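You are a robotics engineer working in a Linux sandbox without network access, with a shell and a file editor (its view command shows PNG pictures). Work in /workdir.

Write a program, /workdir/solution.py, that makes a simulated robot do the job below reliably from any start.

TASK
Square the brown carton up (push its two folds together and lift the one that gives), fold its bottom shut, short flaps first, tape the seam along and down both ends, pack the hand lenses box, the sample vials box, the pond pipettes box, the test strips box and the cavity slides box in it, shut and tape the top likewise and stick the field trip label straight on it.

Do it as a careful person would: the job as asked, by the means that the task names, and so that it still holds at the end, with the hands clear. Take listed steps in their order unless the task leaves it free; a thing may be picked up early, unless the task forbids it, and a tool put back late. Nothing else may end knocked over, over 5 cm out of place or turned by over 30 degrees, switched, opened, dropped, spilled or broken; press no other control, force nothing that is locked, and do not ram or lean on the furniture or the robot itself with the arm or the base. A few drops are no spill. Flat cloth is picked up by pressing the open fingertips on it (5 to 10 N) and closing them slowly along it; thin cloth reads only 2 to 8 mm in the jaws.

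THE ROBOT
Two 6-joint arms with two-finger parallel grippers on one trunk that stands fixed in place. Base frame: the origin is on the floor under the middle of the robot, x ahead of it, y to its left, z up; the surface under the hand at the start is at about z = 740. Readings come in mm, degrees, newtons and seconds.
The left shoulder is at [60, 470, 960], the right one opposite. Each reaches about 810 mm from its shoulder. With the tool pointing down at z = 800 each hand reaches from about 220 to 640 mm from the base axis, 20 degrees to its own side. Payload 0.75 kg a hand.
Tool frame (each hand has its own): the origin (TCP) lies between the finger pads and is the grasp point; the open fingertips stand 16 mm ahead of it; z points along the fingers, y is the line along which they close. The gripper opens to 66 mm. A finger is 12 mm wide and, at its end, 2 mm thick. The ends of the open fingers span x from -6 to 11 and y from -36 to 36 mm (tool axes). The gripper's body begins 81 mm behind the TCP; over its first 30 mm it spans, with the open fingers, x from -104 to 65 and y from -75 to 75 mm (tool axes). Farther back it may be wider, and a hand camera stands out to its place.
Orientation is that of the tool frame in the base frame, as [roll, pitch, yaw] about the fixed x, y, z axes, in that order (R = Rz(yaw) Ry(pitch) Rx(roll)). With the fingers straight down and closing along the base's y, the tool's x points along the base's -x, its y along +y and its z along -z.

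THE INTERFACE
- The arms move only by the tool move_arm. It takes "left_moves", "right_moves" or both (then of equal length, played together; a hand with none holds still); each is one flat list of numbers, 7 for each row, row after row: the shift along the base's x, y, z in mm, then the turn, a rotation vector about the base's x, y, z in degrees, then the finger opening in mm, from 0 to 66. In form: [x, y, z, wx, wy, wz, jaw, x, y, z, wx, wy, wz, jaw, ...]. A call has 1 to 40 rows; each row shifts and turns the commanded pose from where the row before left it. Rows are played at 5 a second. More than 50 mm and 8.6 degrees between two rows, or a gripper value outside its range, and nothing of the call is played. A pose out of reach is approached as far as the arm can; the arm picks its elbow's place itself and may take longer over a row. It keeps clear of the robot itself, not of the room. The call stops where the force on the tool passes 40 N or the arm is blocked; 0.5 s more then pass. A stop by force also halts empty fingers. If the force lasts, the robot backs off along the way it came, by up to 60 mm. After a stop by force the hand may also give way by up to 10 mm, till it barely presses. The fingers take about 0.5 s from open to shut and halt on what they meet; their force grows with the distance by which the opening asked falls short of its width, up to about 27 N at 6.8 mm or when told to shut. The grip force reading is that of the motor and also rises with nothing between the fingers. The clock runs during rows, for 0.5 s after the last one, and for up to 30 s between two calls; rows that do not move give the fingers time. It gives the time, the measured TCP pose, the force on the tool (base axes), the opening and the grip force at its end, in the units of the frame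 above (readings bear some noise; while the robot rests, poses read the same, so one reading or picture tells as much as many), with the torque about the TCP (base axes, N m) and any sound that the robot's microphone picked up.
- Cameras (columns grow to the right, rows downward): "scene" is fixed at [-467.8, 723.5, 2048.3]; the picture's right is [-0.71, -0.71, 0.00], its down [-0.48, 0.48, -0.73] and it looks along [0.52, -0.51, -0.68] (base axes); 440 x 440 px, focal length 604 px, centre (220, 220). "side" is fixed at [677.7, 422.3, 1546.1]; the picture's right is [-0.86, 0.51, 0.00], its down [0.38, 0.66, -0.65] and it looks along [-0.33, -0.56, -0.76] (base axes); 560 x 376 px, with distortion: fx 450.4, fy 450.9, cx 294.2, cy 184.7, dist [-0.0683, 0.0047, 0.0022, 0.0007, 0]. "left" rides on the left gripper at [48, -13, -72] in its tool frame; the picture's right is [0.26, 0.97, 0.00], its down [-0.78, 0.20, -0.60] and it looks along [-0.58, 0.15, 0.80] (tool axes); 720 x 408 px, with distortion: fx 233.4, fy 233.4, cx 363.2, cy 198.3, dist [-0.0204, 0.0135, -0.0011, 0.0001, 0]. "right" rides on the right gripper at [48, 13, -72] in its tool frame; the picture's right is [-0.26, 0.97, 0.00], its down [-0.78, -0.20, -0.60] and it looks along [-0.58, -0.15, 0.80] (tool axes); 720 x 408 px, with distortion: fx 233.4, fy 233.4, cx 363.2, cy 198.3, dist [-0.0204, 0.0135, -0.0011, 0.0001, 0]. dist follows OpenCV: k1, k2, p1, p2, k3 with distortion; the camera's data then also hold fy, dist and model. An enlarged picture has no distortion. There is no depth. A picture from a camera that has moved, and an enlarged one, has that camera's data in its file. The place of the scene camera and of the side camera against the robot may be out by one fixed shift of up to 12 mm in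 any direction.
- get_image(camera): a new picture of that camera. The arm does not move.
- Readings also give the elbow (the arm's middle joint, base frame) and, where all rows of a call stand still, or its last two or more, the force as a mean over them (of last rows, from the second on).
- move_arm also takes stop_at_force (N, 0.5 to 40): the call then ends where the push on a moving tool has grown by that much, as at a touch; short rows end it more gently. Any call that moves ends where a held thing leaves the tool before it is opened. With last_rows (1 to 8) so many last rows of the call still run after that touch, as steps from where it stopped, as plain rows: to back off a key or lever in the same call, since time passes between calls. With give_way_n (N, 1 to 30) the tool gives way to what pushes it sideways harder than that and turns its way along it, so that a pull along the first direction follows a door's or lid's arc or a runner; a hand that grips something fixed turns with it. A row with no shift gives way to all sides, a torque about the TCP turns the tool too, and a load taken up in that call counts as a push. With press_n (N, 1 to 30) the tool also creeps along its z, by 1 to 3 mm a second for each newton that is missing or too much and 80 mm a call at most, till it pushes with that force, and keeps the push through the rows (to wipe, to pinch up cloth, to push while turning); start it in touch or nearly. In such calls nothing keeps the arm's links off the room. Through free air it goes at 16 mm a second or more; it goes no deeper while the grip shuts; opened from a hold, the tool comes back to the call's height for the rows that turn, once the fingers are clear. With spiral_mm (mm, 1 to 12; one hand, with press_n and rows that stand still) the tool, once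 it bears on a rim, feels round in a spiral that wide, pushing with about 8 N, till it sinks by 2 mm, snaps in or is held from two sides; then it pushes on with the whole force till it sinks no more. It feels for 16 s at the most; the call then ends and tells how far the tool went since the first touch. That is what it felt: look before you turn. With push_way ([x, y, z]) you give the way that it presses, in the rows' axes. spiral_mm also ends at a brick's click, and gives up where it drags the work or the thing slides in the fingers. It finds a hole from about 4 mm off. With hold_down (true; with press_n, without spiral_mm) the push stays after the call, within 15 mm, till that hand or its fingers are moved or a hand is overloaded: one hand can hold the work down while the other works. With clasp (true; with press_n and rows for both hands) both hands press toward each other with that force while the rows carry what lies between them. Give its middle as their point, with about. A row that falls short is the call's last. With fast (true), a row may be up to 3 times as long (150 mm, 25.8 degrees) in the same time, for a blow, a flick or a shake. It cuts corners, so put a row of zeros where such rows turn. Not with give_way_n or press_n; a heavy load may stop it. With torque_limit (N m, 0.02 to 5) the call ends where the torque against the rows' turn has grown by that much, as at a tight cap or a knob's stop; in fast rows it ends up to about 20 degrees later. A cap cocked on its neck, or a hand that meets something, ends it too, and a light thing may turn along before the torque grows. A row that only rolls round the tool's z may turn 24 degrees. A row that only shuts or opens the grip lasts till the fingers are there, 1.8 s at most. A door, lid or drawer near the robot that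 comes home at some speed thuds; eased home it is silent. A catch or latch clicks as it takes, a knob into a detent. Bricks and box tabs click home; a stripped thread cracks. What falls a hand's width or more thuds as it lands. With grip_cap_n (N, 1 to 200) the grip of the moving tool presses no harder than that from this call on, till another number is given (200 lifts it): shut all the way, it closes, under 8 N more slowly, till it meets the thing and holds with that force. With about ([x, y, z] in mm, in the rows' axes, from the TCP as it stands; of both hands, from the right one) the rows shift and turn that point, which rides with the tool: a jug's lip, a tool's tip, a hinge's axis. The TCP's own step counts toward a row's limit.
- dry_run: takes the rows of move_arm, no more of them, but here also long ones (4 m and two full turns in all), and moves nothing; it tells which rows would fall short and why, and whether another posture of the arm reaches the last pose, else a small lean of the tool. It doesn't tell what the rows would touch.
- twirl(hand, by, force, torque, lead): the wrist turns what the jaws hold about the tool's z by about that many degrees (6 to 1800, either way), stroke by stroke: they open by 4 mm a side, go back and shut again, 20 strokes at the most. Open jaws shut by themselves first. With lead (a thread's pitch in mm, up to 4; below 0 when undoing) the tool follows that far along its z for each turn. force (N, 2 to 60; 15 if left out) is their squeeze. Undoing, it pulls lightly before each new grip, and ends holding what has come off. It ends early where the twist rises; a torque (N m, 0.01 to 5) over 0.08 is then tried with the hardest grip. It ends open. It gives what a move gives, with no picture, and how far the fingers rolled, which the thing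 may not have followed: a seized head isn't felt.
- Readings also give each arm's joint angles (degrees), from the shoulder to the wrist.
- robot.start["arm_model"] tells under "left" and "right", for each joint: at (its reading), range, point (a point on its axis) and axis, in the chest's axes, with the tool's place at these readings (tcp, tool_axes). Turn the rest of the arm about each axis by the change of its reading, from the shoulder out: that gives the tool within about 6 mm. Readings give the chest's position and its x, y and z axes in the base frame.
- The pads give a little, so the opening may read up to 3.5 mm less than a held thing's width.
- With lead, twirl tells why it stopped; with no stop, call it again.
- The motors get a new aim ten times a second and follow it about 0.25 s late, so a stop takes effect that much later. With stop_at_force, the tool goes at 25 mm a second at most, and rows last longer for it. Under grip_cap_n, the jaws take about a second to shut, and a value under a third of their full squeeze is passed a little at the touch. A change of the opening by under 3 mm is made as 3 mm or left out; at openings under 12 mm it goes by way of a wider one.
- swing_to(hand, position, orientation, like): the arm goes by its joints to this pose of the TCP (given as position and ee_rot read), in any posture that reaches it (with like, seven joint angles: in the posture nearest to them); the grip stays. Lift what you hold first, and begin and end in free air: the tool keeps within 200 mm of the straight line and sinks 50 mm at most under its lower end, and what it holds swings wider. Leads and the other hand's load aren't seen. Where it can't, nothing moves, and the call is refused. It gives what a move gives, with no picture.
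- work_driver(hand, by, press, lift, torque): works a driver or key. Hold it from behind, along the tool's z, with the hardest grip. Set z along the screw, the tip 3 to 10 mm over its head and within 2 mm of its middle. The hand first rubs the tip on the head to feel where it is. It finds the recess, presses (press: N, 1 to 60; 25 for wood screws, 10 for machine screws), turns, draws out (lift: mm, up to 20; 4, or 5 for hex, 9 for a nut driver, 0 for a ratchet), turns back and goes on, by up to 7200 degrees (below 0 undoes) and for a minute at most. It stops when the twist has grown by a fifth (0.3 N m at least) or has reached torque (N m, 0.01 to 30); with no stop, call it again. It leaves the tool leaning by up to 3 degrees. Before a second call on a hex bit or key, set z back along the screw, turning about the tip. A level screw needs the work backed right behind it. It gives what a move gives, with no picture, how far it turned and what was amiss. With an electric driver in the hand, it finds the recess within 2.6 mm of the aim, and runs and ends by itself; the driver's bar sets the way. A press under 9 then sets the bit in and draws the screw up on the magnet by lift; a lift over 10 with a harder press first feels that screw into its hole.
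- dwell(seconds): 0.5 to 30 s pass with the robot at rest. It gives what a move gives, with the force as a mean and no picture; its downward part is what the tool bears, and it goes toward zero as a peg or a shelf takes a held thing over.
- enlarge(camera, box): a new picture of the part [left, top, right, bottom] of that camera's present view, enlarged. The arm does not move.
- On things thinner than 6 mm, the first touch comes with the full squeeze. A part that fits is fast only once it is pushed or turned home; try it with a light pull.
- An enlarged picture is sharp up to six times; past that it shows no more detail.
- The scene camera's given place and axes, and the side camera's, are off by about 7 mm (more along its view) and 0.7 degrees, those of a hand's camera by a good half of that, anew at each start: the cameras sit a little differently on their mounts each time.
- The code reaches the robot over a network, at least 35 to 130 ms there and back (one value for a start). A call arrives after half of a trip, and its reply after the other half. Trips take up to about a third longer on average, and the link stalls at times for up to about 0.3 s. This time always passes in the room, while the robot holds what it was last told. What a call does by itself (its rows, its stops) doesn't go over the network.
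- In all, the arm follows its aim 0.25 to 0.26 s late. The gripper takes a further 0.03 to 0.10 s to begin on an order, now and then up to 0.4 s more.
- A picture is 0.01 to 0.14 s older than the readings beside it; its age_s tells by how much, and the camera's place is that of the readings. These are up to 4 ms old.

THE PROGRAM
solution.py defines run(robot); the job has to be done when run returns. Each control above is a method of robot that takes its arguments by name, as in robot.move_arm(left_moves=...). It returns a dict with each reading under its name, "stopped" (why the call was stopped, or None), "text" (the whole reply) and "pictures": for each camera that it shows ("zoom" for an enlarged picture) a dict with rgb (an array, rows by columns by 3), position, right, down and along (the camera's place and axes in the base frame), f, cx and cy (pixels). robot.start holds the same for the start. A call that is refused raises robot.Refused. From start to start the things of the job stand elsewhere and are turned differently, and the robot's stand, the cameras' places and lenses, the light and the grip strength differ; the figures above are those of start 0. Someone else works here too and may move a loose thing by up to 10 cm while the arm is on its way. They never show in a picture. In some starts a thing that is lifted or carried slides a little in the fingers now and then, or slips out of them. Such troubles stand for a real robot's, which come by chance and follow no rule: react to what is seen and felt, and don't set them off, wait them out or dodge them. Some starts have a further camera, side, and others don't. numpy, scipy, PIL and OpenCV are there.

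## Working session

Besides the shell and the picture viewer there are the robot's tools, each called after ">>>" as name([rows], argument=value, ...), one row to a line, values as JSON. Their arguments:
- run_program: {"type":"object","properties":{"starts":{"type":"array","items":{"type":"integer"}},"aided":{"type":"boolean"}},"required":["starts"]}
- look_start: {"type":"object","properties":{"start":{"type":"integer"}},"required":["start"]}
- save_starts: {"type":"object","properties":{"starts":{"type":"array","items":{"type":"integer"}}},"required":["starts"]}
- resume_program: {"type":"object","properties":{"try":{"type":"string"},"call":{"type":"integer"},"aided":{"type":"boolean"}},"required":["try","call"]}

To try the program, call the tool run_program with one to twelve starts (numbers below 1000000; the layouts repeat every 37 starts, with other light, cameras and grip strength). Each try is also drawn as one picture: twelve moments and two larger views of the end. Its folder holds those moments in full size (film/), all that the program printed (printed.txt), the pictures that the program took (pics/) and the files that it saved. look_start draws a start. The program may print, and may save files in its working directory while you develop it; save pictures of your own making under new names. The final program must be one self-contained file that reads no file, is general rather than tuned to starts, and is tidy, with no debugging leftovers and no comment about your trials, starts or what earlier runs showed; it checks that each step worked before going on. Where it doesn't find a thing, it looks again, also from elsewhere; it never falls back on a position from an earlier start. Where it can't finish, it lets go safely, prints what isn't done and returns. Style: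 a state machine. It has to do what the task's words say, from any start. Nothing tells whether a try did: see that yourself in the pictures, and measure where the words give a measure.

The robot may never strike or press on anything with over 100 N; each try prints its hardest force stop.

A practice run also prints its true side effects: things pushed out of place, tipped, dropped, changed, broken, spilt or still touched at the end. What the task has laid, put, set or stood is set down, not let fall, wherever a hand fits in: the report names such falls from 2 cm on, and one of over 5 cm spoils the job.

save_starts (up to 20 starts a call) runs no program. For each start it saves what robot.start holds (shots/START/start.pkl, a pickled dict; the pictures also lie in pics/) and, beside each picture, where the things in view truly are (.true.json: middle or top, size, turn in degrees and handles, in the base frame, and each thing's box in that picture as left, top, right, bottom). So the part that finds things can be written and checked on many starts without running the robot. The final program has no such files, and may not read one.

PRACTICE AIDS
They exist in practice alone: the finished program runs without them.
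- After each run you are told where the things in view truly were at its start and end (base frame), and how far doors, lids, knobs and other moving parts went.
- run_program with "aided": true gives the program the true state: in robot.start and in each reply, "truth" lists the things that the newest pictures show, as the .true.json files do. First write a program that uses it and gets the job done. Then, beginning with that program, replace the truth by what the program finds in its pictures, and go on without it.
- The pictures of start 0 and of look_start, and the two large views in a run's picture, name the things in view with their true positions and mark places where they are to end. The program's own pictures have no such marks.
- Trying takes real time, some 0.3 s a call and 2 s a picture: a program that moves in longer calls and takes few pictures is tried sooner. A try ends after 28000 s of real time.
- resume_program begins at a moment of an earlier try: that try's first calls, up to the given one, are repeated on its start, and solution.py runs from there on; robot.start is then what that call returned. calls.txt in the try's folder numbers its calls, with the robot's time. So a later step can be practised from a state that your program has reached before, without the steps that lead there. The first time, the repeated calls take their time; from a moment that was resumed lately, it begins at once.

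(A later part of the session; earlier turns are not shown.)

View /workdir/tmp/a.png

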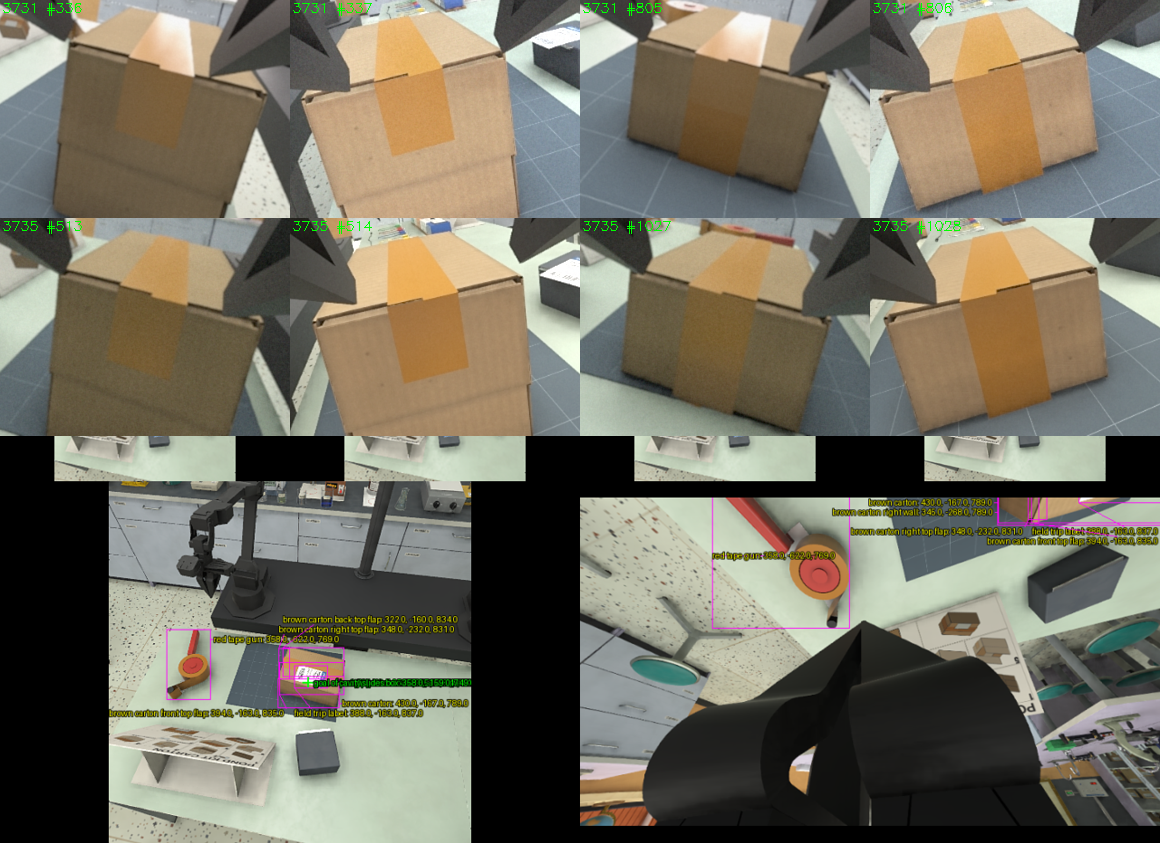

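```bash
cd /workdir && ls && head -c 600 solution.py && wc -l solution.py old/final_147.py && sed -n 195,300p src/job.py
```

```text
exp
old
pics
runs
shots
solution.py
src
start0
tmp
tools
"""Sets up a carton, packs five boxes in it, tapes it shut and labels it."""
import collections
import contextlib
import itertools
import re

import cv2
import numpy as np
from scipy.spatial.transform import Rotation

X, Y, Z = np.eye(3)
SIDE = {"left": -1.0, "right": 1.0}
SHOULDER = {"left": np.array([60.0, 470.0, 960.0]), "right": np.array([60.0, -470.0, 960.0])}
UPPER_ARM, FOREARM, HAND = np.array([59.55, 0.0, 300.0]), 300.0, 199.8
JOINT_LOW = np.array([-175.0, -104.0, 2.0, -175.0, -105.0, -175.0])
JOINT_HIGH = np.array([175.0, 70.0, 178.0, 175.0, 126.0, 175.0])


def vec(*values):
    retu  2901 solution.py
  2731 old/final_147.py
  5632 total
        feeder = apply(self.label, [(-62, -27, 0), (62, -27, 0)])[:, 0].min()
        if stance == "lying":
            return dict(stance=stance, yaw=-90.0, x=min(x + 25, feeder - 130), y=-195.0)
        if stance == "bottom up":
            return dict(stance=stance, yaw=-90.0, x=x, y=-157 - 0.2 * (x - 322))
        x = max(x, np.clip(feeder - 155, 310 if "tape the top" in self.done else 350, 370))
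        return dict(stance=stance, yaw=-91.5, x=x, y=-163 - 0.24 * max(self.edge - 228, 0) if self.boxes else -146.0)

    def clear_site(self):
        """Moves what lies in the way, and the boxes that the standing carton would put out of reach."""
        self.make_room(150)
        for name in self.nearest_first():
            if self.remoteness(name) > FARTHEST_BOX:
                self.shift_box(name, self.free_places(name), near_will_do=True)
        self.park("left")
        return "stand_bottom_up" if self.carton.opening > 65 else "drag_carton"

    def drag_carton(self):
        """Walks the flat carton to where both hands can get at its folds, each time by the end that has farther to go."""
        rig, goal = self.rig, self.carton.but(opening=2.0, **self.site("lying"))
        for _ in range(6):
            F, G = self.carton.foot, goal.foot
            distance, turn = gap(F, G)
            if distance < 18 and turn < 5 and self.carton.opening < 15:
                return "open_carton"
            ways = []
            for u in (75,) if self.carton.opening > 15 or turn < 4 else (195, -62):
                shift = apply(G, u * X) - apply(F, u * X)
                way = [on_flat_carton(F, u, 70 + self.carton.slant[2]), on_flat_carton(F, u, 12), on_flat_carton(F, u, 0, -6 * Z),
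                       *(on_flat_carton(blend(F, G, t), u, 0, 2 * unit(shift) - 6 * Z) for t in np.linspace(0.25, 1, 4)),
                       on_flat_carton(G, u), on_flat_carton(G, u, 90)]
                ways.append((best_posture("right", way)[1] > 5, np.linalg.norm(shift) + 0.2 * np.sign(u) * shift @ F[:3, 0], way))
            way = max(ways, key=lambda way: way[:2])[2]
            log("   drag", [(w[0], round(w[1])) for w in ways])  # dev
            self.begin("right", way, OPEN)
            self.confirm_carton()
            rig.move(right=way[1], step=15)
            rig.move(right=way[2], step=2.5, hold=1)
            rig.move(right=way[3:7], step=10, turn=3, hold=1)
            rig.move(right=way[7:])
            creased = self.carton.opening > 5
            self.find_carton(goal.opened(2.0 + 6 * creased), opening=15.0 * creased)
        raise Trouble("the flat carton does not follow the hand")

    def open_carton(self):
        """Pushes the two folds together, lifts the one that gives and bends it past square."""
        rig, F = self.rig, self.carton.foot
        left_end, right_end = -LONG / 2, LONG / 2 + SHORT
        ajar = (self.carton.opening - 2.5) * (self.carton.opening > 5)
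        tips = {"left": FINGERTIP, "right": FINGERTIP - Y * OPEN / 2}

        def tip(hand):
            return apply(rig.arms[hand].pose, tips[hand])

        def span():
            return np.linalg.norm(tip("left") - tip("right"))

        self.begin("right", [chisel("right", F, right_end + 14, 45)] + [raised_fold(F, a) for a in (0, 45, 90, 135)], OPEN)
        self.begin("left", [chisel("left", F, left_end - 14, z) for z in (45, 0)], SHUT)
        self.confirm_carton()
        F = self.carton.foot
        rig.move(left=chisel("left", F, left_end - 14, 8), right=chisel("right", F, right_end + 14, 8), step=15)
        rig.move(left=chisel("left", F, left_end - 14, 0, -6 * Z), right=chisel("right", F, right_end + 14, 0, -6 * Z),
                 step=4, hold=1)
        heights = ((1.5, 4.5), (1.0, 4.5), (1.5, 4.0), (1.0, 5.0))[self.tries["open_carton", 0] % 4]
        FL, FR = (shifted(F, Z * (tip(hand)[2] - MAT + height)) for hand, height in zip(HANDS, heights))
        rig.move(left=[chisel("left", FL, left_end - 12, 3), chisel("left", FL, left_end - 6, 0)],
                 right=[raised_fold(FR, ajar + 1, off=12), raised_fold(FR, ajar, off=6)], step=4, hold=1)
        rig.settle(*HANDS, within=0.6)
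        rig.move(left=chisel("left", FL, left_end + 1, 0, X * 6), right=raised_fold(FR, ajar, 6, off=-1), step=3, hold=1)
        flat = span()
        rig.move(right=raised_fold(FR, ajar + 8, 8, off=-1), step=5)
        caught = span() > LONG + SHORT - 12
        log("   span", flat, span(), end="")  # dev
        if caught:
            rig.move(left=chisel("left", FL, left_end, 0, X * 20), right=raised_fold(FR, ajar + 12, 20), step=4, hold=1)
            rig.move(right=[raised_fold(FR, a, 20) for a in (20 + ajar / 2, 28)], step=8, hold=1)
        log("", flat - span(), FL[2, 3] - MAT, FR[2, 3] - MAT)  # dev
        if not (caught and 5 < flat - span() < 24):
            rig.move(left=chisel("left", FL, left_end - 10, 3), right=raised_fold(FR, 15, off=10), step=6)
            raise Trouble("the fold did not give")
        rig.move(left=[chisel("left", FL, left_end, 0, X * 12)] * 4,
                 right=[raised_fold(FR, a, 14) for a in (40, 55, 70, 84)], step=12)
        rig.move(right=raised_fold(FR, 86, 18, 5), step=6)
        self.carton = self.carton.but(opening=85.0, x=F[0, 3], y=F[1, 3])
        rig.move(left=[chisel("left", FL, left_end - 20, 5), chisel("left", FL, left_end - 120, 130)])
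        rig.move(right=[raised_fold(FR, a, push, 6) for a, push in ((95, 18), (105, 16), (120, 12), (134, 10))], step=12)
        rig.move(right=[raised_fold(FR, a, off=off) for a, off in ((125, 0), (110, 0), (95, 0), (85, 8), (75, 70))], step=16)
        self.find_carton(self.carton, self.carton.opened(35.0), self.carton.opened(5.0), opening=15.0)
        if self.carton.opening < 65:
            raise Trouble("the carton has sprung back")
        return "stand_bottom_up"

    def carry_carton(self, end, grip, dips, turn):
        """Clasps the carton by its end walls, turns it about its length and sets it down as `end`."""
        rig, B = self.rig, end.pose

        def stops():
            A, back = self.carton.pose, B @ pose(rot(X, -turn))
            way = [(A, dips[0]), (shifted(A, 12 * Z), dips[0])]
            for t in np.linspace(0, 1, 2 + abs(turn) // 22):
                C = blend(A, back, t) @ pose(rot(X, turn * t))
                lowest = apply(C @ inverse(A), self.carton.corners())[:, 2].min()
                way.append((shifted(C, Z * (MAT + (48 if turn else 14) - lowest)), dips[0] + (dips[1] - dips[0]) * t))
            return way + [(shifted(B, 14 * Z), dips[1])]
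```

>>> run_program(starts=[3709,3724,3730,3716,3735], aided=true)

```text
start 3709: the program ran to its end; ended at 196 s after 145 calls; force stops 0; side effects: none; picture: runs/149_start3709/film.png
truly, at the start (base frame, mm): brown carton middle [371.0, -153.0, 743.0], turned -73.0 degrees; hand lenses box middle [351.0, 74.0, 756.0], turned -146.0 degrees; brown carton inside top [333.0, -164.0, 815.0], turned -73.0 degrees; sample vials box middle [476.0, 155.0, 757.0], turned -154.0 degrees; pond pipettes box middle [451.0, 321.0, 754.0], turned -28.0 degrees; test strips box middle [287.0, 205.0, 753.0], turned -30.0 degrees; cavity slides box middle [600.0, 100.0, 751.0], turned 0.0 degrees; field trip label middle [548.0, -73.0, 815.0], turned -93.0 degrees; brown carton back wall middle [412.0, -287.0, 752.0], turned to 178.0 degrees (shut 90.0, open 0.0); brown carton back bottom flap middle [334.0, -310.0, 752.0], turned to 0.0 degrees (shut 90.0, open 0.0); brown carton left wall middle [361.0, -119.0, 750.0], turned to 2.0 degrees (shut 90.0, open 0.0); brown carton front bottom flap middle [293.0, -176.0, 743.0], turned to 0.0 degrees (shut 90.0, open 0.0); brown carton left bottom flap middle [287.0, -141.0, 750.0], turned to 0.0 degrees (shut 90.0, open 0.0); brown carton back top flap middle [490.0, -263.0, 752.0], turned to 0.0 degrees (shut 90.0, open 0.0); brown carton front top flap middle [449.0, -129.0, 743.0], turned to 0.0 degrees (shut 90.0, open 0.0); brown carton left top flap middle [435.0, -97.0, 750.0], turned to 0.0 degrees (shut 90.0, open 0.0)
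truly, at the end (base frame, mm): brown carton middle [350.0, -116.0, 743.0], turned -93.0 degrees; hand lenses box middle [352.0, 273.0, 756.0], turned 147.0 degrees; brown carton inside top [311.0, -114.0, 815.0], turned -93.0 degrees; sample vials box middle [475.0, 195.0, 757.0], turned 147.0 degrees; pond pipettes box middle [451.0, 321.0, 754.0], turned -28.0 degrees; test strips box middle [287.0, 205.0, 753.0], turned -30.0 degrees; cavity slides box middle [276.0, 392.0, 751.0], turned 160.0 degrees; field trip label middle [548.0, -73.0, 815.0], turned -93.0 degrees; brown carton back wall middle [348.0, -150.0, 883.0], turned to 104.1 degrees (shut 90.0, open 0.0); brown carton left wall middle [356.0, -26.0, 814.0], turned to 75.9 degrees (shut 90.0, open 0.0); brown carton left bottom flap middle [278.0, -22.0, 814.0], turned to 0.0 degrees (shut 90.0, open 0.0); brown carton back bottom flap middle [267.0, -145.0, 883.0], turned to 0.0 degrees (shut 90.0, open 0.0); brown carton right wall middle [343.0, -240.0, 813.0], turned to 75.9 degrees (shut 90.0, open 0.0); brown carton back top flap middle [429.0, -155.0, 883.0], turned to 0.0 degrees (shut 90.0, open 0.0); brown carton right bottom flap middle [265.0, -235.0, 812.0], turned to 0.0 degrees (shut 90.0, open 0.0); brown carton left top flap middle [433.0, -31.0, 814.0], turned to 0.0 degrees (shut 90.0, open 0.0)
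truly, parts that move: brown carton back wall turns from 90 (shut) to 0 (open) degrees: 178 at the start, 45 to 178 on the way, 104.1 at the end; brown carton back bottom flap turns from 90 (shut) to 0 (open) degrees: 0 at the start, 0 to 0 on the way, 0 at the end; brown carton left wall turns from 90 (shut) to 0 (open) degrees: 2 at the start, 2 to 135 on the way, 75.9 at the end; brown carton front bottom flap turns from 90 (shut) to 0 (open) degrees: 0 at the start, 0 to 0.1 on the way, 0.1 at the end; brown carton left bottom flap turns from 90 (shut) to 0 (open) degrees: 0 at the start, 0 to 0 on the way, 0 at the end; brown carton back top flap turns from 90 (shut) to 0 (open) degrees: 0 at the start, 0 to 0 on the way, 0 at the end; brown carton front top flap turns from 90 (shut) to 0 (open) degrees: 0 at the start, 0 to 0 on the way, 0 at the end; brown carton left top flap turns from 90 (shut) to 0 (open) degrees: 0 at the start, 0 to 0 on the way, 0 at the end

start 3724: the program ran to its end; ended at 183 s after 132 calls; force stops 0; side effects: none; picture: runs/149_start3724/film.png
truly, at the start (base frame, mm): brown carton middle [365.0, -126.0, 743.0], turned -98.0 degrees; hand lenses box middle [345.0, 168.0, 756.0], turned -35.0 degrees; brown carton inside top [325.0, -121.0, 815.0], turned -98.0 degrees; sample vials box middle [367.0, 62.0, 758.0], turned 82.0 degrees; pond pipettes box middle [400.0, 298.0, 754.0], turned 165.0 degrees; test strips box middle [228.0, 116.0, 753.0], turned -122.0 degrees; cavity slides box middle [550.0, 163.0, 751.0], turned 166.0 degrees; field trip label middle [555.0, -47.0, 815.0], turned -96.0 degrees; brown carton back wall middle [344.0, -265.0, 752.0], turned to 178.0 degrees (shut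 90.0, open 0.0); brown carton back top flap middle [425.0, -277.0, 752.0], turned to 0.0 degrees (shut 90.0, open 0.0); brown carton left wall middle [370.0, -92.0, 750.0], turned to 2.0 degrees (shut 90.0, open 0.0); brown carton front top flap middle [445.0, -138.0, 743.0], turned to 0.0 degrees (shut 90.0, open 0.0); brown carton left top flap middle [446.0, -103.0, 750.0], turned to 0.0 degrees (shut 90.0, open 0.0); brown carton back bottom flap middle [264.0, -253.0, 752.0], turned to 0.0 degrees (shut 90.0, open 0.0); brown carton right wall middle [339.0, -300.0, 746.0], turned to 2.0 degrees (shut 90.0, open 0.0); brown carton front bottom flap middle [284.0, -114.0, 743.0], turned to 0.0 degrees (shut 90.0, open 0.0)
truly, at the end (base frame, mm): brown carton middle [348.0, -120.0, 743.0], turned -94.0 degrees; hand lenses box middle [392.0, 197.0, 756.0], turned 142.0 degrees; brown carton inside top [308.0, -117.0, 815.0], turned -94.0 degrees; sample vials box middle [265.0, 395.0, 757.0], turned 161.0 degrees; pond pipettes box middle [400.0, 298.0, 754.0], turned 165.0 degrees; test strips box middle [269.0, 274.0, 753.0], turned 139.0 degrees; cavity slides box middle [550.0, 163.0, 751.0], turned 166.0 degrees; field trip label middle [555.0, -47.0, 815.0], turned -96.0 degrees; brown carton back wall middle [346.0, -153.0, 883.0], turned to 104.0 degrees (shut 90.0, open 0.0); brown carton back bottom flap middle [265.0, -148.0, 883.0], turned to 0.0 degrees (shut 90.0, open 0.0); brown carton left wall middle [354.0, -30.0, 814.0], turned to 76.0 degrees (shut 90.0, open 0.0); brown carton left bottom flap middle [276.0, -25.0, 814.0], turned to -0.0 degrees (shut 90.0, open 0.0); brown carton right wall middle [340.0, -243.0, 813.0], turned to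 76.0 degrees (shut 90.0, open 0.0); brown carton back top flap middle [427.0, -158.0, 883.0], turned to 0.0 degrees (shut 90.0, open 0.0); brown carton right bottom flap middle [263.0, -239.0, 812.0], turned to -0.0 degrees (shut 90.0, open 0.0); brown carton left top flap middle [431.0, -35.0, 814.0], turned to 0.0 degrees (shut 90.0, open 0.0)
truly, parts that move: brown carton back wall turns from 90 (shut) to 0 (open) degrees: 178 at the start, 45 to 178 on the way, 104 at the end; brown carton back top flap turns from 90 (shut) to 0 (open) degrees: 0 at the start, 0 to 0 on the way, 0 at the end; brown carton left wall turns from 90 (shut) to 0 (open) degrees: 2 at the start, 2 to 135 on the way, 76 at the end; brown carton front top flap turns from 90 (shut) to 0 (open) degrees: 0 at the start, 0 to 0 on the way, 0 at the end; brown carton left top flap turns from 90 (shut) to 0 (open) degrees: 0 at the start, 0 to 0 on the way, 0 at the end; brown carton back bottom flap turns from 90 (shut) to 0 (open) degrees: 0 at the start, 0 to 0 on the way, 0 at the end; brown carton right wall turns from 90 (shut) to 0 (open) degrees: 2 at the start, 2 to 135 on the way, 76 at the end; brown carton front bottom flap turns from 90 (shut) to 0 (open) degrees: 0 at the start, 0 to 0.1 on the way, 0.1 at the end

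start 3730: the program ran to its end; ended at 197 s after 144 calls; force stops 0; side effects: none; picture: runs/149_start3730/film.png
truly, at the start (base frame, mm): brown carton middle [357.0, -175.0, 743.0], turned -87.0 degrees; hand lenses box middle [272.0, 85.0, 756.0], turned -9.0 degrees; brown carton inside top [318.0, -177.0, 815.0], turned -87.0 degrees; sample vials box middle [627.0, 66.0, 757.0], turned 126.0 degrees; pond pipettes box middle [300.0, 239.0, 754.0], turned -38.0 degrees; test strips box middle [539.0, 254.0, 753.0], turned -17.0 degrees; cavity slides box middle [485.0, 101.0, 751.0], turned 116.0 degrees; field trip label middle [625.0, -70.0, 815.0], turned -111.0 degrees; brown carton back wall middle [365.0, -314.0, 752.0], turned to 178.0 degrees (shut 90.0, open 0.0); brown carton back bottom flap middle [284.0, -319.0, 752.0], turned to 0.0 degrees (shut 90.0, open 0.0); brown carton left wall middle [355.0, -140.0, 750.0], turned to 2.0 degrees (shut 90.0, open 0.0); brown carton front bottom flap middle [276.0, -179.0, 743.0], turned to 0.0 degrees (shut 90.0, open 0.0); brown carton back top flap middle [446.0, -310.0, 752.0], turned to 0.0 degrees (shut 90.0, open 0.0); brown carton left bottom flap middle [278.0, -144.0, 750.0], turned to 0.0 degrees (shut 90.0, open 0.0); brown carton front top flap middle [439.0, -170.0, 743.0], turned to 0.0 degrees (shut 90.0, open 0.0); brown carton left top flap middle [433.0, -135.0, 750.0], turned to 0.0 degrees (shut 90.0, open 0.0)
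truly, at the end (base frame, mm): brown carton middle [356.0, -116.0, 743.0], turned -93.0 degrees; hand lenses box middle [400.0, 277.0, 756.0], turned 151.0 degrees; brown carton inside top [317.0, -114.0, 815.0], turned -93.0 degrees; sample vials box middle [479.0, 359.0, 757.0], turned 45.0 degrees; pond pipettes box middle [300.0, 239.0, 754.0], turned -38.0 degrees; test strips box middle [539.0, 254.0, 753.0], turned -17.0 degrees; cavity slides box middle [277.0, 356.0, 751.0], turned 153.0 degrees; field trip label middle [625.0, -70.0, 815.0], turned -111.0 degrees; brown carton back wall middle [355.0, -149.0, 883.0], turned to 104.0 degrees (shut 90.0, open 0.0); brown carton left wall middle [360.0, -26.0, 814.0], turned to 76.0 degrees (shut 90.0, open 0.0); brown carton back bottom flap middle [274.0, -146.0, 883.0], turned to 0.0 degrees (shut 90.0, open 0.0); brown carton left bottom flap middle [283.0, -22.0, 814.0], turned to 0.0 degrees (shut 90.0, open 0.0); brown carton right wall middle [351.0, -239.0, 813.0], turned to 76.0 degrees (shut 90.0, open 0.0); brown carton back top flap middle [436.0, -153.0, 883.0], turned to 0.0 degrees (shut 90.0, open 0.0); brown carton right bottom flap middle [274.0, -236.0, 812.0], turned to 0.0 degrees (shut 90.0, open 0.0); brown carton left top flap middle [438.0, -29.0, 814.0], turned to 0.0 degrees (shut 90.0, open 0.0)
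truly, parts that move: brown carton back wall turns from 90 (shut) to 0 (open) degrees: 178 at the start, 45 to 178 on the way, 104 at the end; brown carton back bottom flap turns from 90 (shut) to 0 (open) degrees: 0 at the start, 0 to 0 on the way, 0 at the end; brown carton left wall turns from 90 (shut) to 0 (open) degrees: 2 at the start, 2 to 135 on the way, 76 at the end; brown carton front bottom flap turns from 90 (shut) to 0 (open) degrees: 0 at the start, 0 to 0.1 on the way, 0.1 at the end; brown carton back top flap turns from 90 (shut) to 0 (open) degrees: 0 at the start, 0 to 0 on the way, 0 at the end; brown carton left bottom flap turns from 90 (shut) to 0 (open) degrees: 0 at the start, 0 to 0 on the way, 0 at the end; brown carton front top flap turns from 90 (shut) to 0 (open) degrees: 0 at the start, 0 to 0 on the way, 0 at the end; brown carton left top flap turns from 90 (shut) to 0 (open) degrees: 0 at the start, 0 to 0 on the way, 0 at the end

start 3716: the program ran to its end; ended at 305 s after 268 calls; force stops 0; side effects: none; picture: runs/149_start3716/film.png
truly, at the start (base frame, mm): brown carton middle [469.0, -143.0, 743.0], turned -76.0 degrees; hand lenses box middle [455.0, 65.0, 756.0], turned 73.0 degrees; brown carton inside top [431.0, -153.0, 815.0], turned -76.0 degrees; sample vials box middle [407.0, 191.0, 757.0], turned -102.0 degrees; pond pipettes box middle [648.0, 90.0, 754.0], turned -134.0 degrees; test strips box middle [357.0, 71.0, 753.0], turned -47.0 degrees; cavity slides box middle [529.0, 150.0, 751.0], turned 174.0 degrees; field trip label middle [663.0, -109.0, 815.0], turned -89.0 degrees; brown carton left bottom flap middle [385.0, -129.0, 750.0], turned to 0.0 degrees (shut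 90.0, open 0.0); brown carton front bottom flap middle [390.0, -164.0, 743.0], turned to 0.0 degrees (shut 90.0, open 0.0); brown carton left wall middle [460.0, -109.0, 750.0], turned to 2.0 degrees (shut 90.0, open 0.0); brown carton back bottom flap middle [425.0, -299.0, 752.0], turned to 0.0 degrees (shut 90.0, open 0.0); brown carton back wall middle [504.0, -279.0, 752.0], turned to 178.0 degrees (shut 90.0, open 0.0); brown carton right bottom flap middle [438.0, -332.0, 746.0], turned to -0.0 degrees (shut 90.0, open 0.0); brown carton left top flap middle [535.0, -90.0, 750.0], turned to 0.0 degrees (shut 90.0, open 0.0); brown carton front top flap middle [548.0, -123.0, 743.0], turned to 0.0 degrees (shut 90.0, open 0.0)
truly, at the end (base frame, mm): brown carton middle [388.0, -116.0, 743.0], turned -90.0 degrees; hand lenses box middle [336.0, 350.0, 756.0], turned 156.0 degrees; brown carton inside top [348.0, -116.0, 815.0], turned -90.0 degrees; sample vials box middle [335.0, 229.0, 757.0], turned 139.0 degrees; pond pipettes box middle [412.0, 430.0, 754.0], turned 0.0 degrees; test strips box middle [455.0, 272.0, 753.0], turned -27.0 degrees; cavity slides box middle [529.0, 150.0, 751.0], turned 174.0 degrees; field trip label middle [663.0, -109.0, 815.0], turned -89.0 degrees; brown carton back wall middle [388.0, -151.0, 883.0], turned to 104.3 degrees (shut 90.0, open 0.0); brown carton left wall middle [389.0, -27.0, 813.0], turned to 75.7 degrees (shut 90.0, open 0.0); brown carton back bottom flap middle [306.0, -150.0, 883.0], turned to 0.0 degrees (shut 90.0, open 0.0); brown carton left bottom flap middle [311.0, -26.0, 813.0], turned to 0.0 degrees (shut 90.0, open 0.0); brown carton right wall middle [387.0, -240.0, 813.0], turned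 to 75.7 degrees (shut 90.0, open 0.0); brown carton right bottom flap middle [310.0, -240.0, 812.0], turned to 0.0 degrees (shut 90.0, open 0.0); brown carton back top flap middle [469.0, -151.0, 883.0], turned to 0.0 degrees (shut 90.0, open 0.0); brown carton left top flap middle [466.0, -27.0, 813.0], turned to 0.0 degrees (shut 90.0, open 0.0)
truly, parts that move: brown carton left bottom flap turns from 90 (shut) to 0 (open) degrees: 0 at the start, 0 to 0 on the way, 0 at the end; brown carton front bottom flap turns from 90 (shut) to 0 (open) degrees: 0 at the start, 0 to 0.1 on the way, 0.1 at the end; brown carton left wall turns from 90 (shut) to 0 (open) degrees: 2 at the start, 2 to 135 on the way, 75.7 at the end; brown carton back bottom flap turns from 90 (shut) to 0 (open) degrees: 0 at the start, 0 to 0 on the way, 0 at the end; brown carton back wall turns from 90 (shut) to 0 (open) degrees: 178 at the start, 45 to 178 on the way, 104.3 at the end; brown carton right bottom flap turns from 90 (shut) to 0 (open) degrees: -0 at the start, -0 to -0 on the way, 0 at the end; brown carton left top flap turns from 90 (shut) to 0 (open) degrees: 0 at the start, 0 to 0 on the way, 0 at the end; brown carton front top flap turns from 90 (shut) to 0 (open) degrees: 0 at the start, 0 to 0 on the way, 0 at the end
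clear_site: a move fell short: stopped in row 5 (left hand): the held thing left the tool; the commanded pose is now the measured one
clear_site: the pond pipettes box is not in the jaws

start 3735: the program ran to its end; ended at 227 s after 173 calls; force stops 0; side effects: none; picture: runs/149_start3735/film.png
truly, at the start (base frame, mm): brown carton middle [371.0, -199.0, 743.0], turned -82.0 degrees; hand lenses box middle [399.0, 181.0, 756.0], turned 137.0 degrees; brown carton inside top [331.0, -204.0, 815.0], turned -82.0 degrees; sample vials box middle [381.0, 29.0, 757.0], turned -22.0 degrees; pond pipettes box middle [527.0, 25.0, 754.0], turned 15.0 degrees; test strips box middle [287.0, 149.0, 753.0], turned 126.0 degrees; cavity slides box middle [267.0, 38.0, 751.0], turned -146.0 degrees; field trip label middle [595.0, -118.0, 815.0], turned -74.0 degrees; brown carton back wall middle [389.0, -338.0, 752.0], turned to 178.0 degrees (shut 90.0, open 0.0); brown carton back bottom flap middle [309.0, -349.0, 752.0], turned to 0.0 degrees (shut 90.0, open 0.0); brown carton right wall middle [394.0, -373.0, 746.0], turned to 2.0 degrees (shut 90.0, open 0.0); brown carton right bottom flap middle [317.0, -383.0, 746.0], turned to -0.0 degrees (shut 90.0, open 0.0); brown carton front bottom flap middle [290.0, -210.0, 743.0], turned to 0.0 degrees (shut 90.0, open 0.0); brown carton back top flap middle [470.0, -327.0, 752.0], turned to 0.0 degrees (shut 90.0, open 0.0); brown carton left wall middle [366.0, -164.0, 750.0], turned to 2.0 degrees (shut 90.0, open 0.0); brown carton left bottom flap middle [289.0, -175.0, 750.0], turned to 0.0 degrees (shut 90.0, open 0.0)
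truly, at the end (base frame, mm): brown carton middle [347.0, -121.0, 743.0], turned -99.0 degrees; hand lenses box middle [399.0, 181.0, 756.0], turned 137.0 degrees; brown carton inside top [308.0, -115.0, 815.0], turned -99.0 degrees; sample vials box middle [397.0, 306.0, 757.0], turned 154.0 degrees; pond pipettes box middle [277.0, 383.0, 754.0], turned 160.0 degrees; test strips box middle [518.0, 224.0, 753.0], turned 152.0 degrees; cavity slides box middle [277.0, 266.0, 751.0], turned 137.0 degrees; field trip label middle [595.0, -118.0, 815.0], turned -74.0 degrees; brown carton back wall middle [341.0, -153.0, 883.0], turned to 103.2 degrees (shut 90.0, open 0.0); brown carton left wall middle [361.0, -31.0, 814.0], turned to 76.8 degrees (shut 90.0, open 0.0); brown carton left bottom flap middle [285.0, -19.0, 814.0], turned to 0.0 degrees (shut 90.0, open 0.0); brown carton back bottom flap middle [261.0, -139.0, 883.0], turned to 0.0 degrees (shut 90.0, open 0.0); brown carton right wall middle [327.0, -242.0, 813.0], turned to 76.8 degrees (shut 90.0, open 0.0); brown carton back top flap middle [422.0, -166.0, 883.0], turned to 0.0 degrees (shut 90.0, open 0.0); brown carton left top flap middle [438.0, -44.0, 814.0], turned to 0.0 degrees (shut 90.0, open 0.0); brown carton right bottom flap middle [250.0, -230.0, 813.0], turned to 0.0 degrees (shut 90.0, open 0.0)
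truly, parts that move: brown carton back wall turns from 90 (shut) to 0 (open) degrees: 178 at the start, 45 to 178 on the way, 103.2 at the end; brown carton back bottom flap turns from 90 (shut) to 0 (open) degrees: 0 at the start, 0 to 0 on the way, 0 at the end; brown carton right wall turns from 90 (shut) to 0 (open) degrees: 2 at the start, 2 to 135 on the way, 76.8 at the end; brown carton right bottom flap turns from 90 (shut) to 0 (open) degrees: -0 at the start, -0 to -0 on the way, 0 at the end; brown carton front bottom flap turns from 90 (shut) to 0 (open) degrees: 0 at the start, 0 to 0.5 on the way, 0.5 at the end; brown carton back top flap turns from 90 (shut) to 0 (open) degrees: 0 at the start, 0 to 0 on the way, 0 at the end; brown carton left wall turns from 90 (shut) to 0 (open) degrees: 2 at the start, 2 to 135 on the way, 76.8 at the end; brown carton left bottom flap turns from 90 (shut) to 0 (open) degrees: 0 at the start, 0 to 0 on the way, 0 at the end
```

```bash
cd /workdir && for r in 147_start3709 148_start3724 148_start3730 147_start3716 148_start3735; do echo "== $r"; cat runs/$r/printed.txt | cut -c1-220 | head -14; done; ls runs/147_start3709 | head; head -5 runs/147_start3709/calls.txt | cut -c1-300
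```

```text
== 147_start3709
open_carton: a move fell short: stopped in row 8 (left hand): the force on the tool passed its limit at 40 N (the readings are from after the stop); the commanded pose is now the measured one
open_carton: the carton has sprung back
pack_boxes: a move fell short: stopped in row 6 (right hand): the held thing left the tool; the commanded pose is now the measured one
The job is done.
== 148_start3724
open_carton: a move fell short: stopped in row 7 (right hand): the force on the tool passed its limit at 40 N (the readings are from after the stop); the commanded pose is now the measured one
open_carton: the fold did not give
open_carton: the carton is not to be seen
fetch_gun: a move fell short: stopped in row 7 (right hand): the held thing left the tool; the commanded pose is now the measured one
The job is done.
== 148_start3730
open_carton: a move fell short: stopped in row 8 (left hand): the force on the tool passed its limit at 40 N (the readings are from after the stop); the commanded pose is now the measured one
open_carton: the fold did not give
The job is done.
== 147_start3716
clear_site: the pond pipettes box is not in the jaws
drag_carton: the flat carton does not follow the hand
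The job is done.
== 148_start3735
clear_site: a move fell short: stopped in row 5 (left hand): the held thing left the tool; the commanded pose is now the measured one
drag_carton: the flat carton does not follow the hand
pack_boxes: a move fell short: stopped in row 3 (right hand): the held thing left the tool; the commanded pose is now the measured one
pack_boxes: the fingers have landed on the pond pipettes box
The job is done.
calls.txt
film
film.png
pics
printed.txt
solution.py
1 3.0 s move_arm
2 3.1 s get_image
3 3.2 s get_image
4 6.5 s move_arm
5 6.6 s get_image
```

```bash
cd /workdir && grep -n "def chisel" -A14 src/moves.py; grep -n "def raised_fold" -A14 src/moves.py; grep -n "def on_flat_carton" -A10 src/moves.py
```

```text
16:def chisel(hand, F, u, z, force=(0, 0, 0)):
17-    """A fingertip set against a fold of the lying carton, whose foot frame is F."""
18-    axes, tip = (aimed(0, 55, -90), FINGERTIP) if hand == "left" else (aimed(180, 55, 90), FINGERTIP - Y * OPEN / 2)
19-    return pushing(hand, F @ placed(axes, tip, (u, -25, z)), F[:3, :3] @ force, tip)
20-
21-
22-def raised_fold(F, angle, push=0.0, bend=0.0, off=0.0):
23-    """The right fingertip in the fold that gives, at this angle of the end wall, pushing toward the other fold."""
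24-    out, onward = rot(Y, -angle) @ X, rot(Y, -angle) @ Z
25-    u, _, z = vec(LONG / 2, 0, CARD) + out * (SHORT + off)
26-    toward = -unit(X * LONG + out * SHORT) if not bend else -out
27-    return chisel("right", F, u, z, toward * push + onward * bend)
28-
29-
30-def clasp(hand, C, grip, dip=0.0, force=0.0, off=0.0):
22:def raised_fold(F, angle, push=0.0, bend=0.0, off=0.0):
23-    """The right fingertip in the fold that gives, at this angle of the end wall, pushing toward the other fold."""
24-    out, onward = rot(Y, -angle) @ X, rot(Y, -angle) @ Z
25-    u, _, z = vec(LONG / 2, 0, CARD) + out * (SHORT + off)
26-    toward = -unit(X * LONG + out * SHORT) if not bend else -out
27-    return chisel("right", F, u, z, toward * push + onward * bend)
28-
29-
30-def clasp(hand, C, grip, dip=0.0, force=0.0, off=0.0):
31-    """Both fingertips on an end wall of the carton, whose middle frame is C; grip is their place and roll."""
32-    v, w, roll = grip
33-    inward = -SIDE[hand] * X
34-    axes = rot(Z, SIDE[hand] * dip) @ frame(inward, x=-Y) @ rot(Z, SIDE[hand] * roll)
35-    T = C @ placed(axes, FINGERTIP, vec(0, v, w) - inward * (LONG / 2 + CARD + off))
36-    return pushing(hand, T, C[:3, :3] @ inward * force)
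11:def on_flat_carton(F, u, z=0.0, force=(0, 0, 0)):
12-    """The open right fingertips, upright on the middle line of the flat carton whose foot frame is F."""
13-    return pushing("right", F @ placed(frame(-Z, x=-Y), FINGERTIP, (u, 0, 2 * CARD + 6.5 + z)), force)
14-
15-
16-def chisel(hand, F, u, z, force=(0, 0, 0)):
17-    """A fingertip set against a fold of the lying carton, whose foot frame is F."""
18-    axes, tip = (aimed(0, 55, -90), FINGERTIP) if hand == "left" else (aimed(180, 55, 90), FINGERTIP - Y * OPEN / 2)
19-    return pushing(hand, F @ placed(axes, tip, (u, -25, z)), F[:3, :3] @ force, tip)
20-
21-
```

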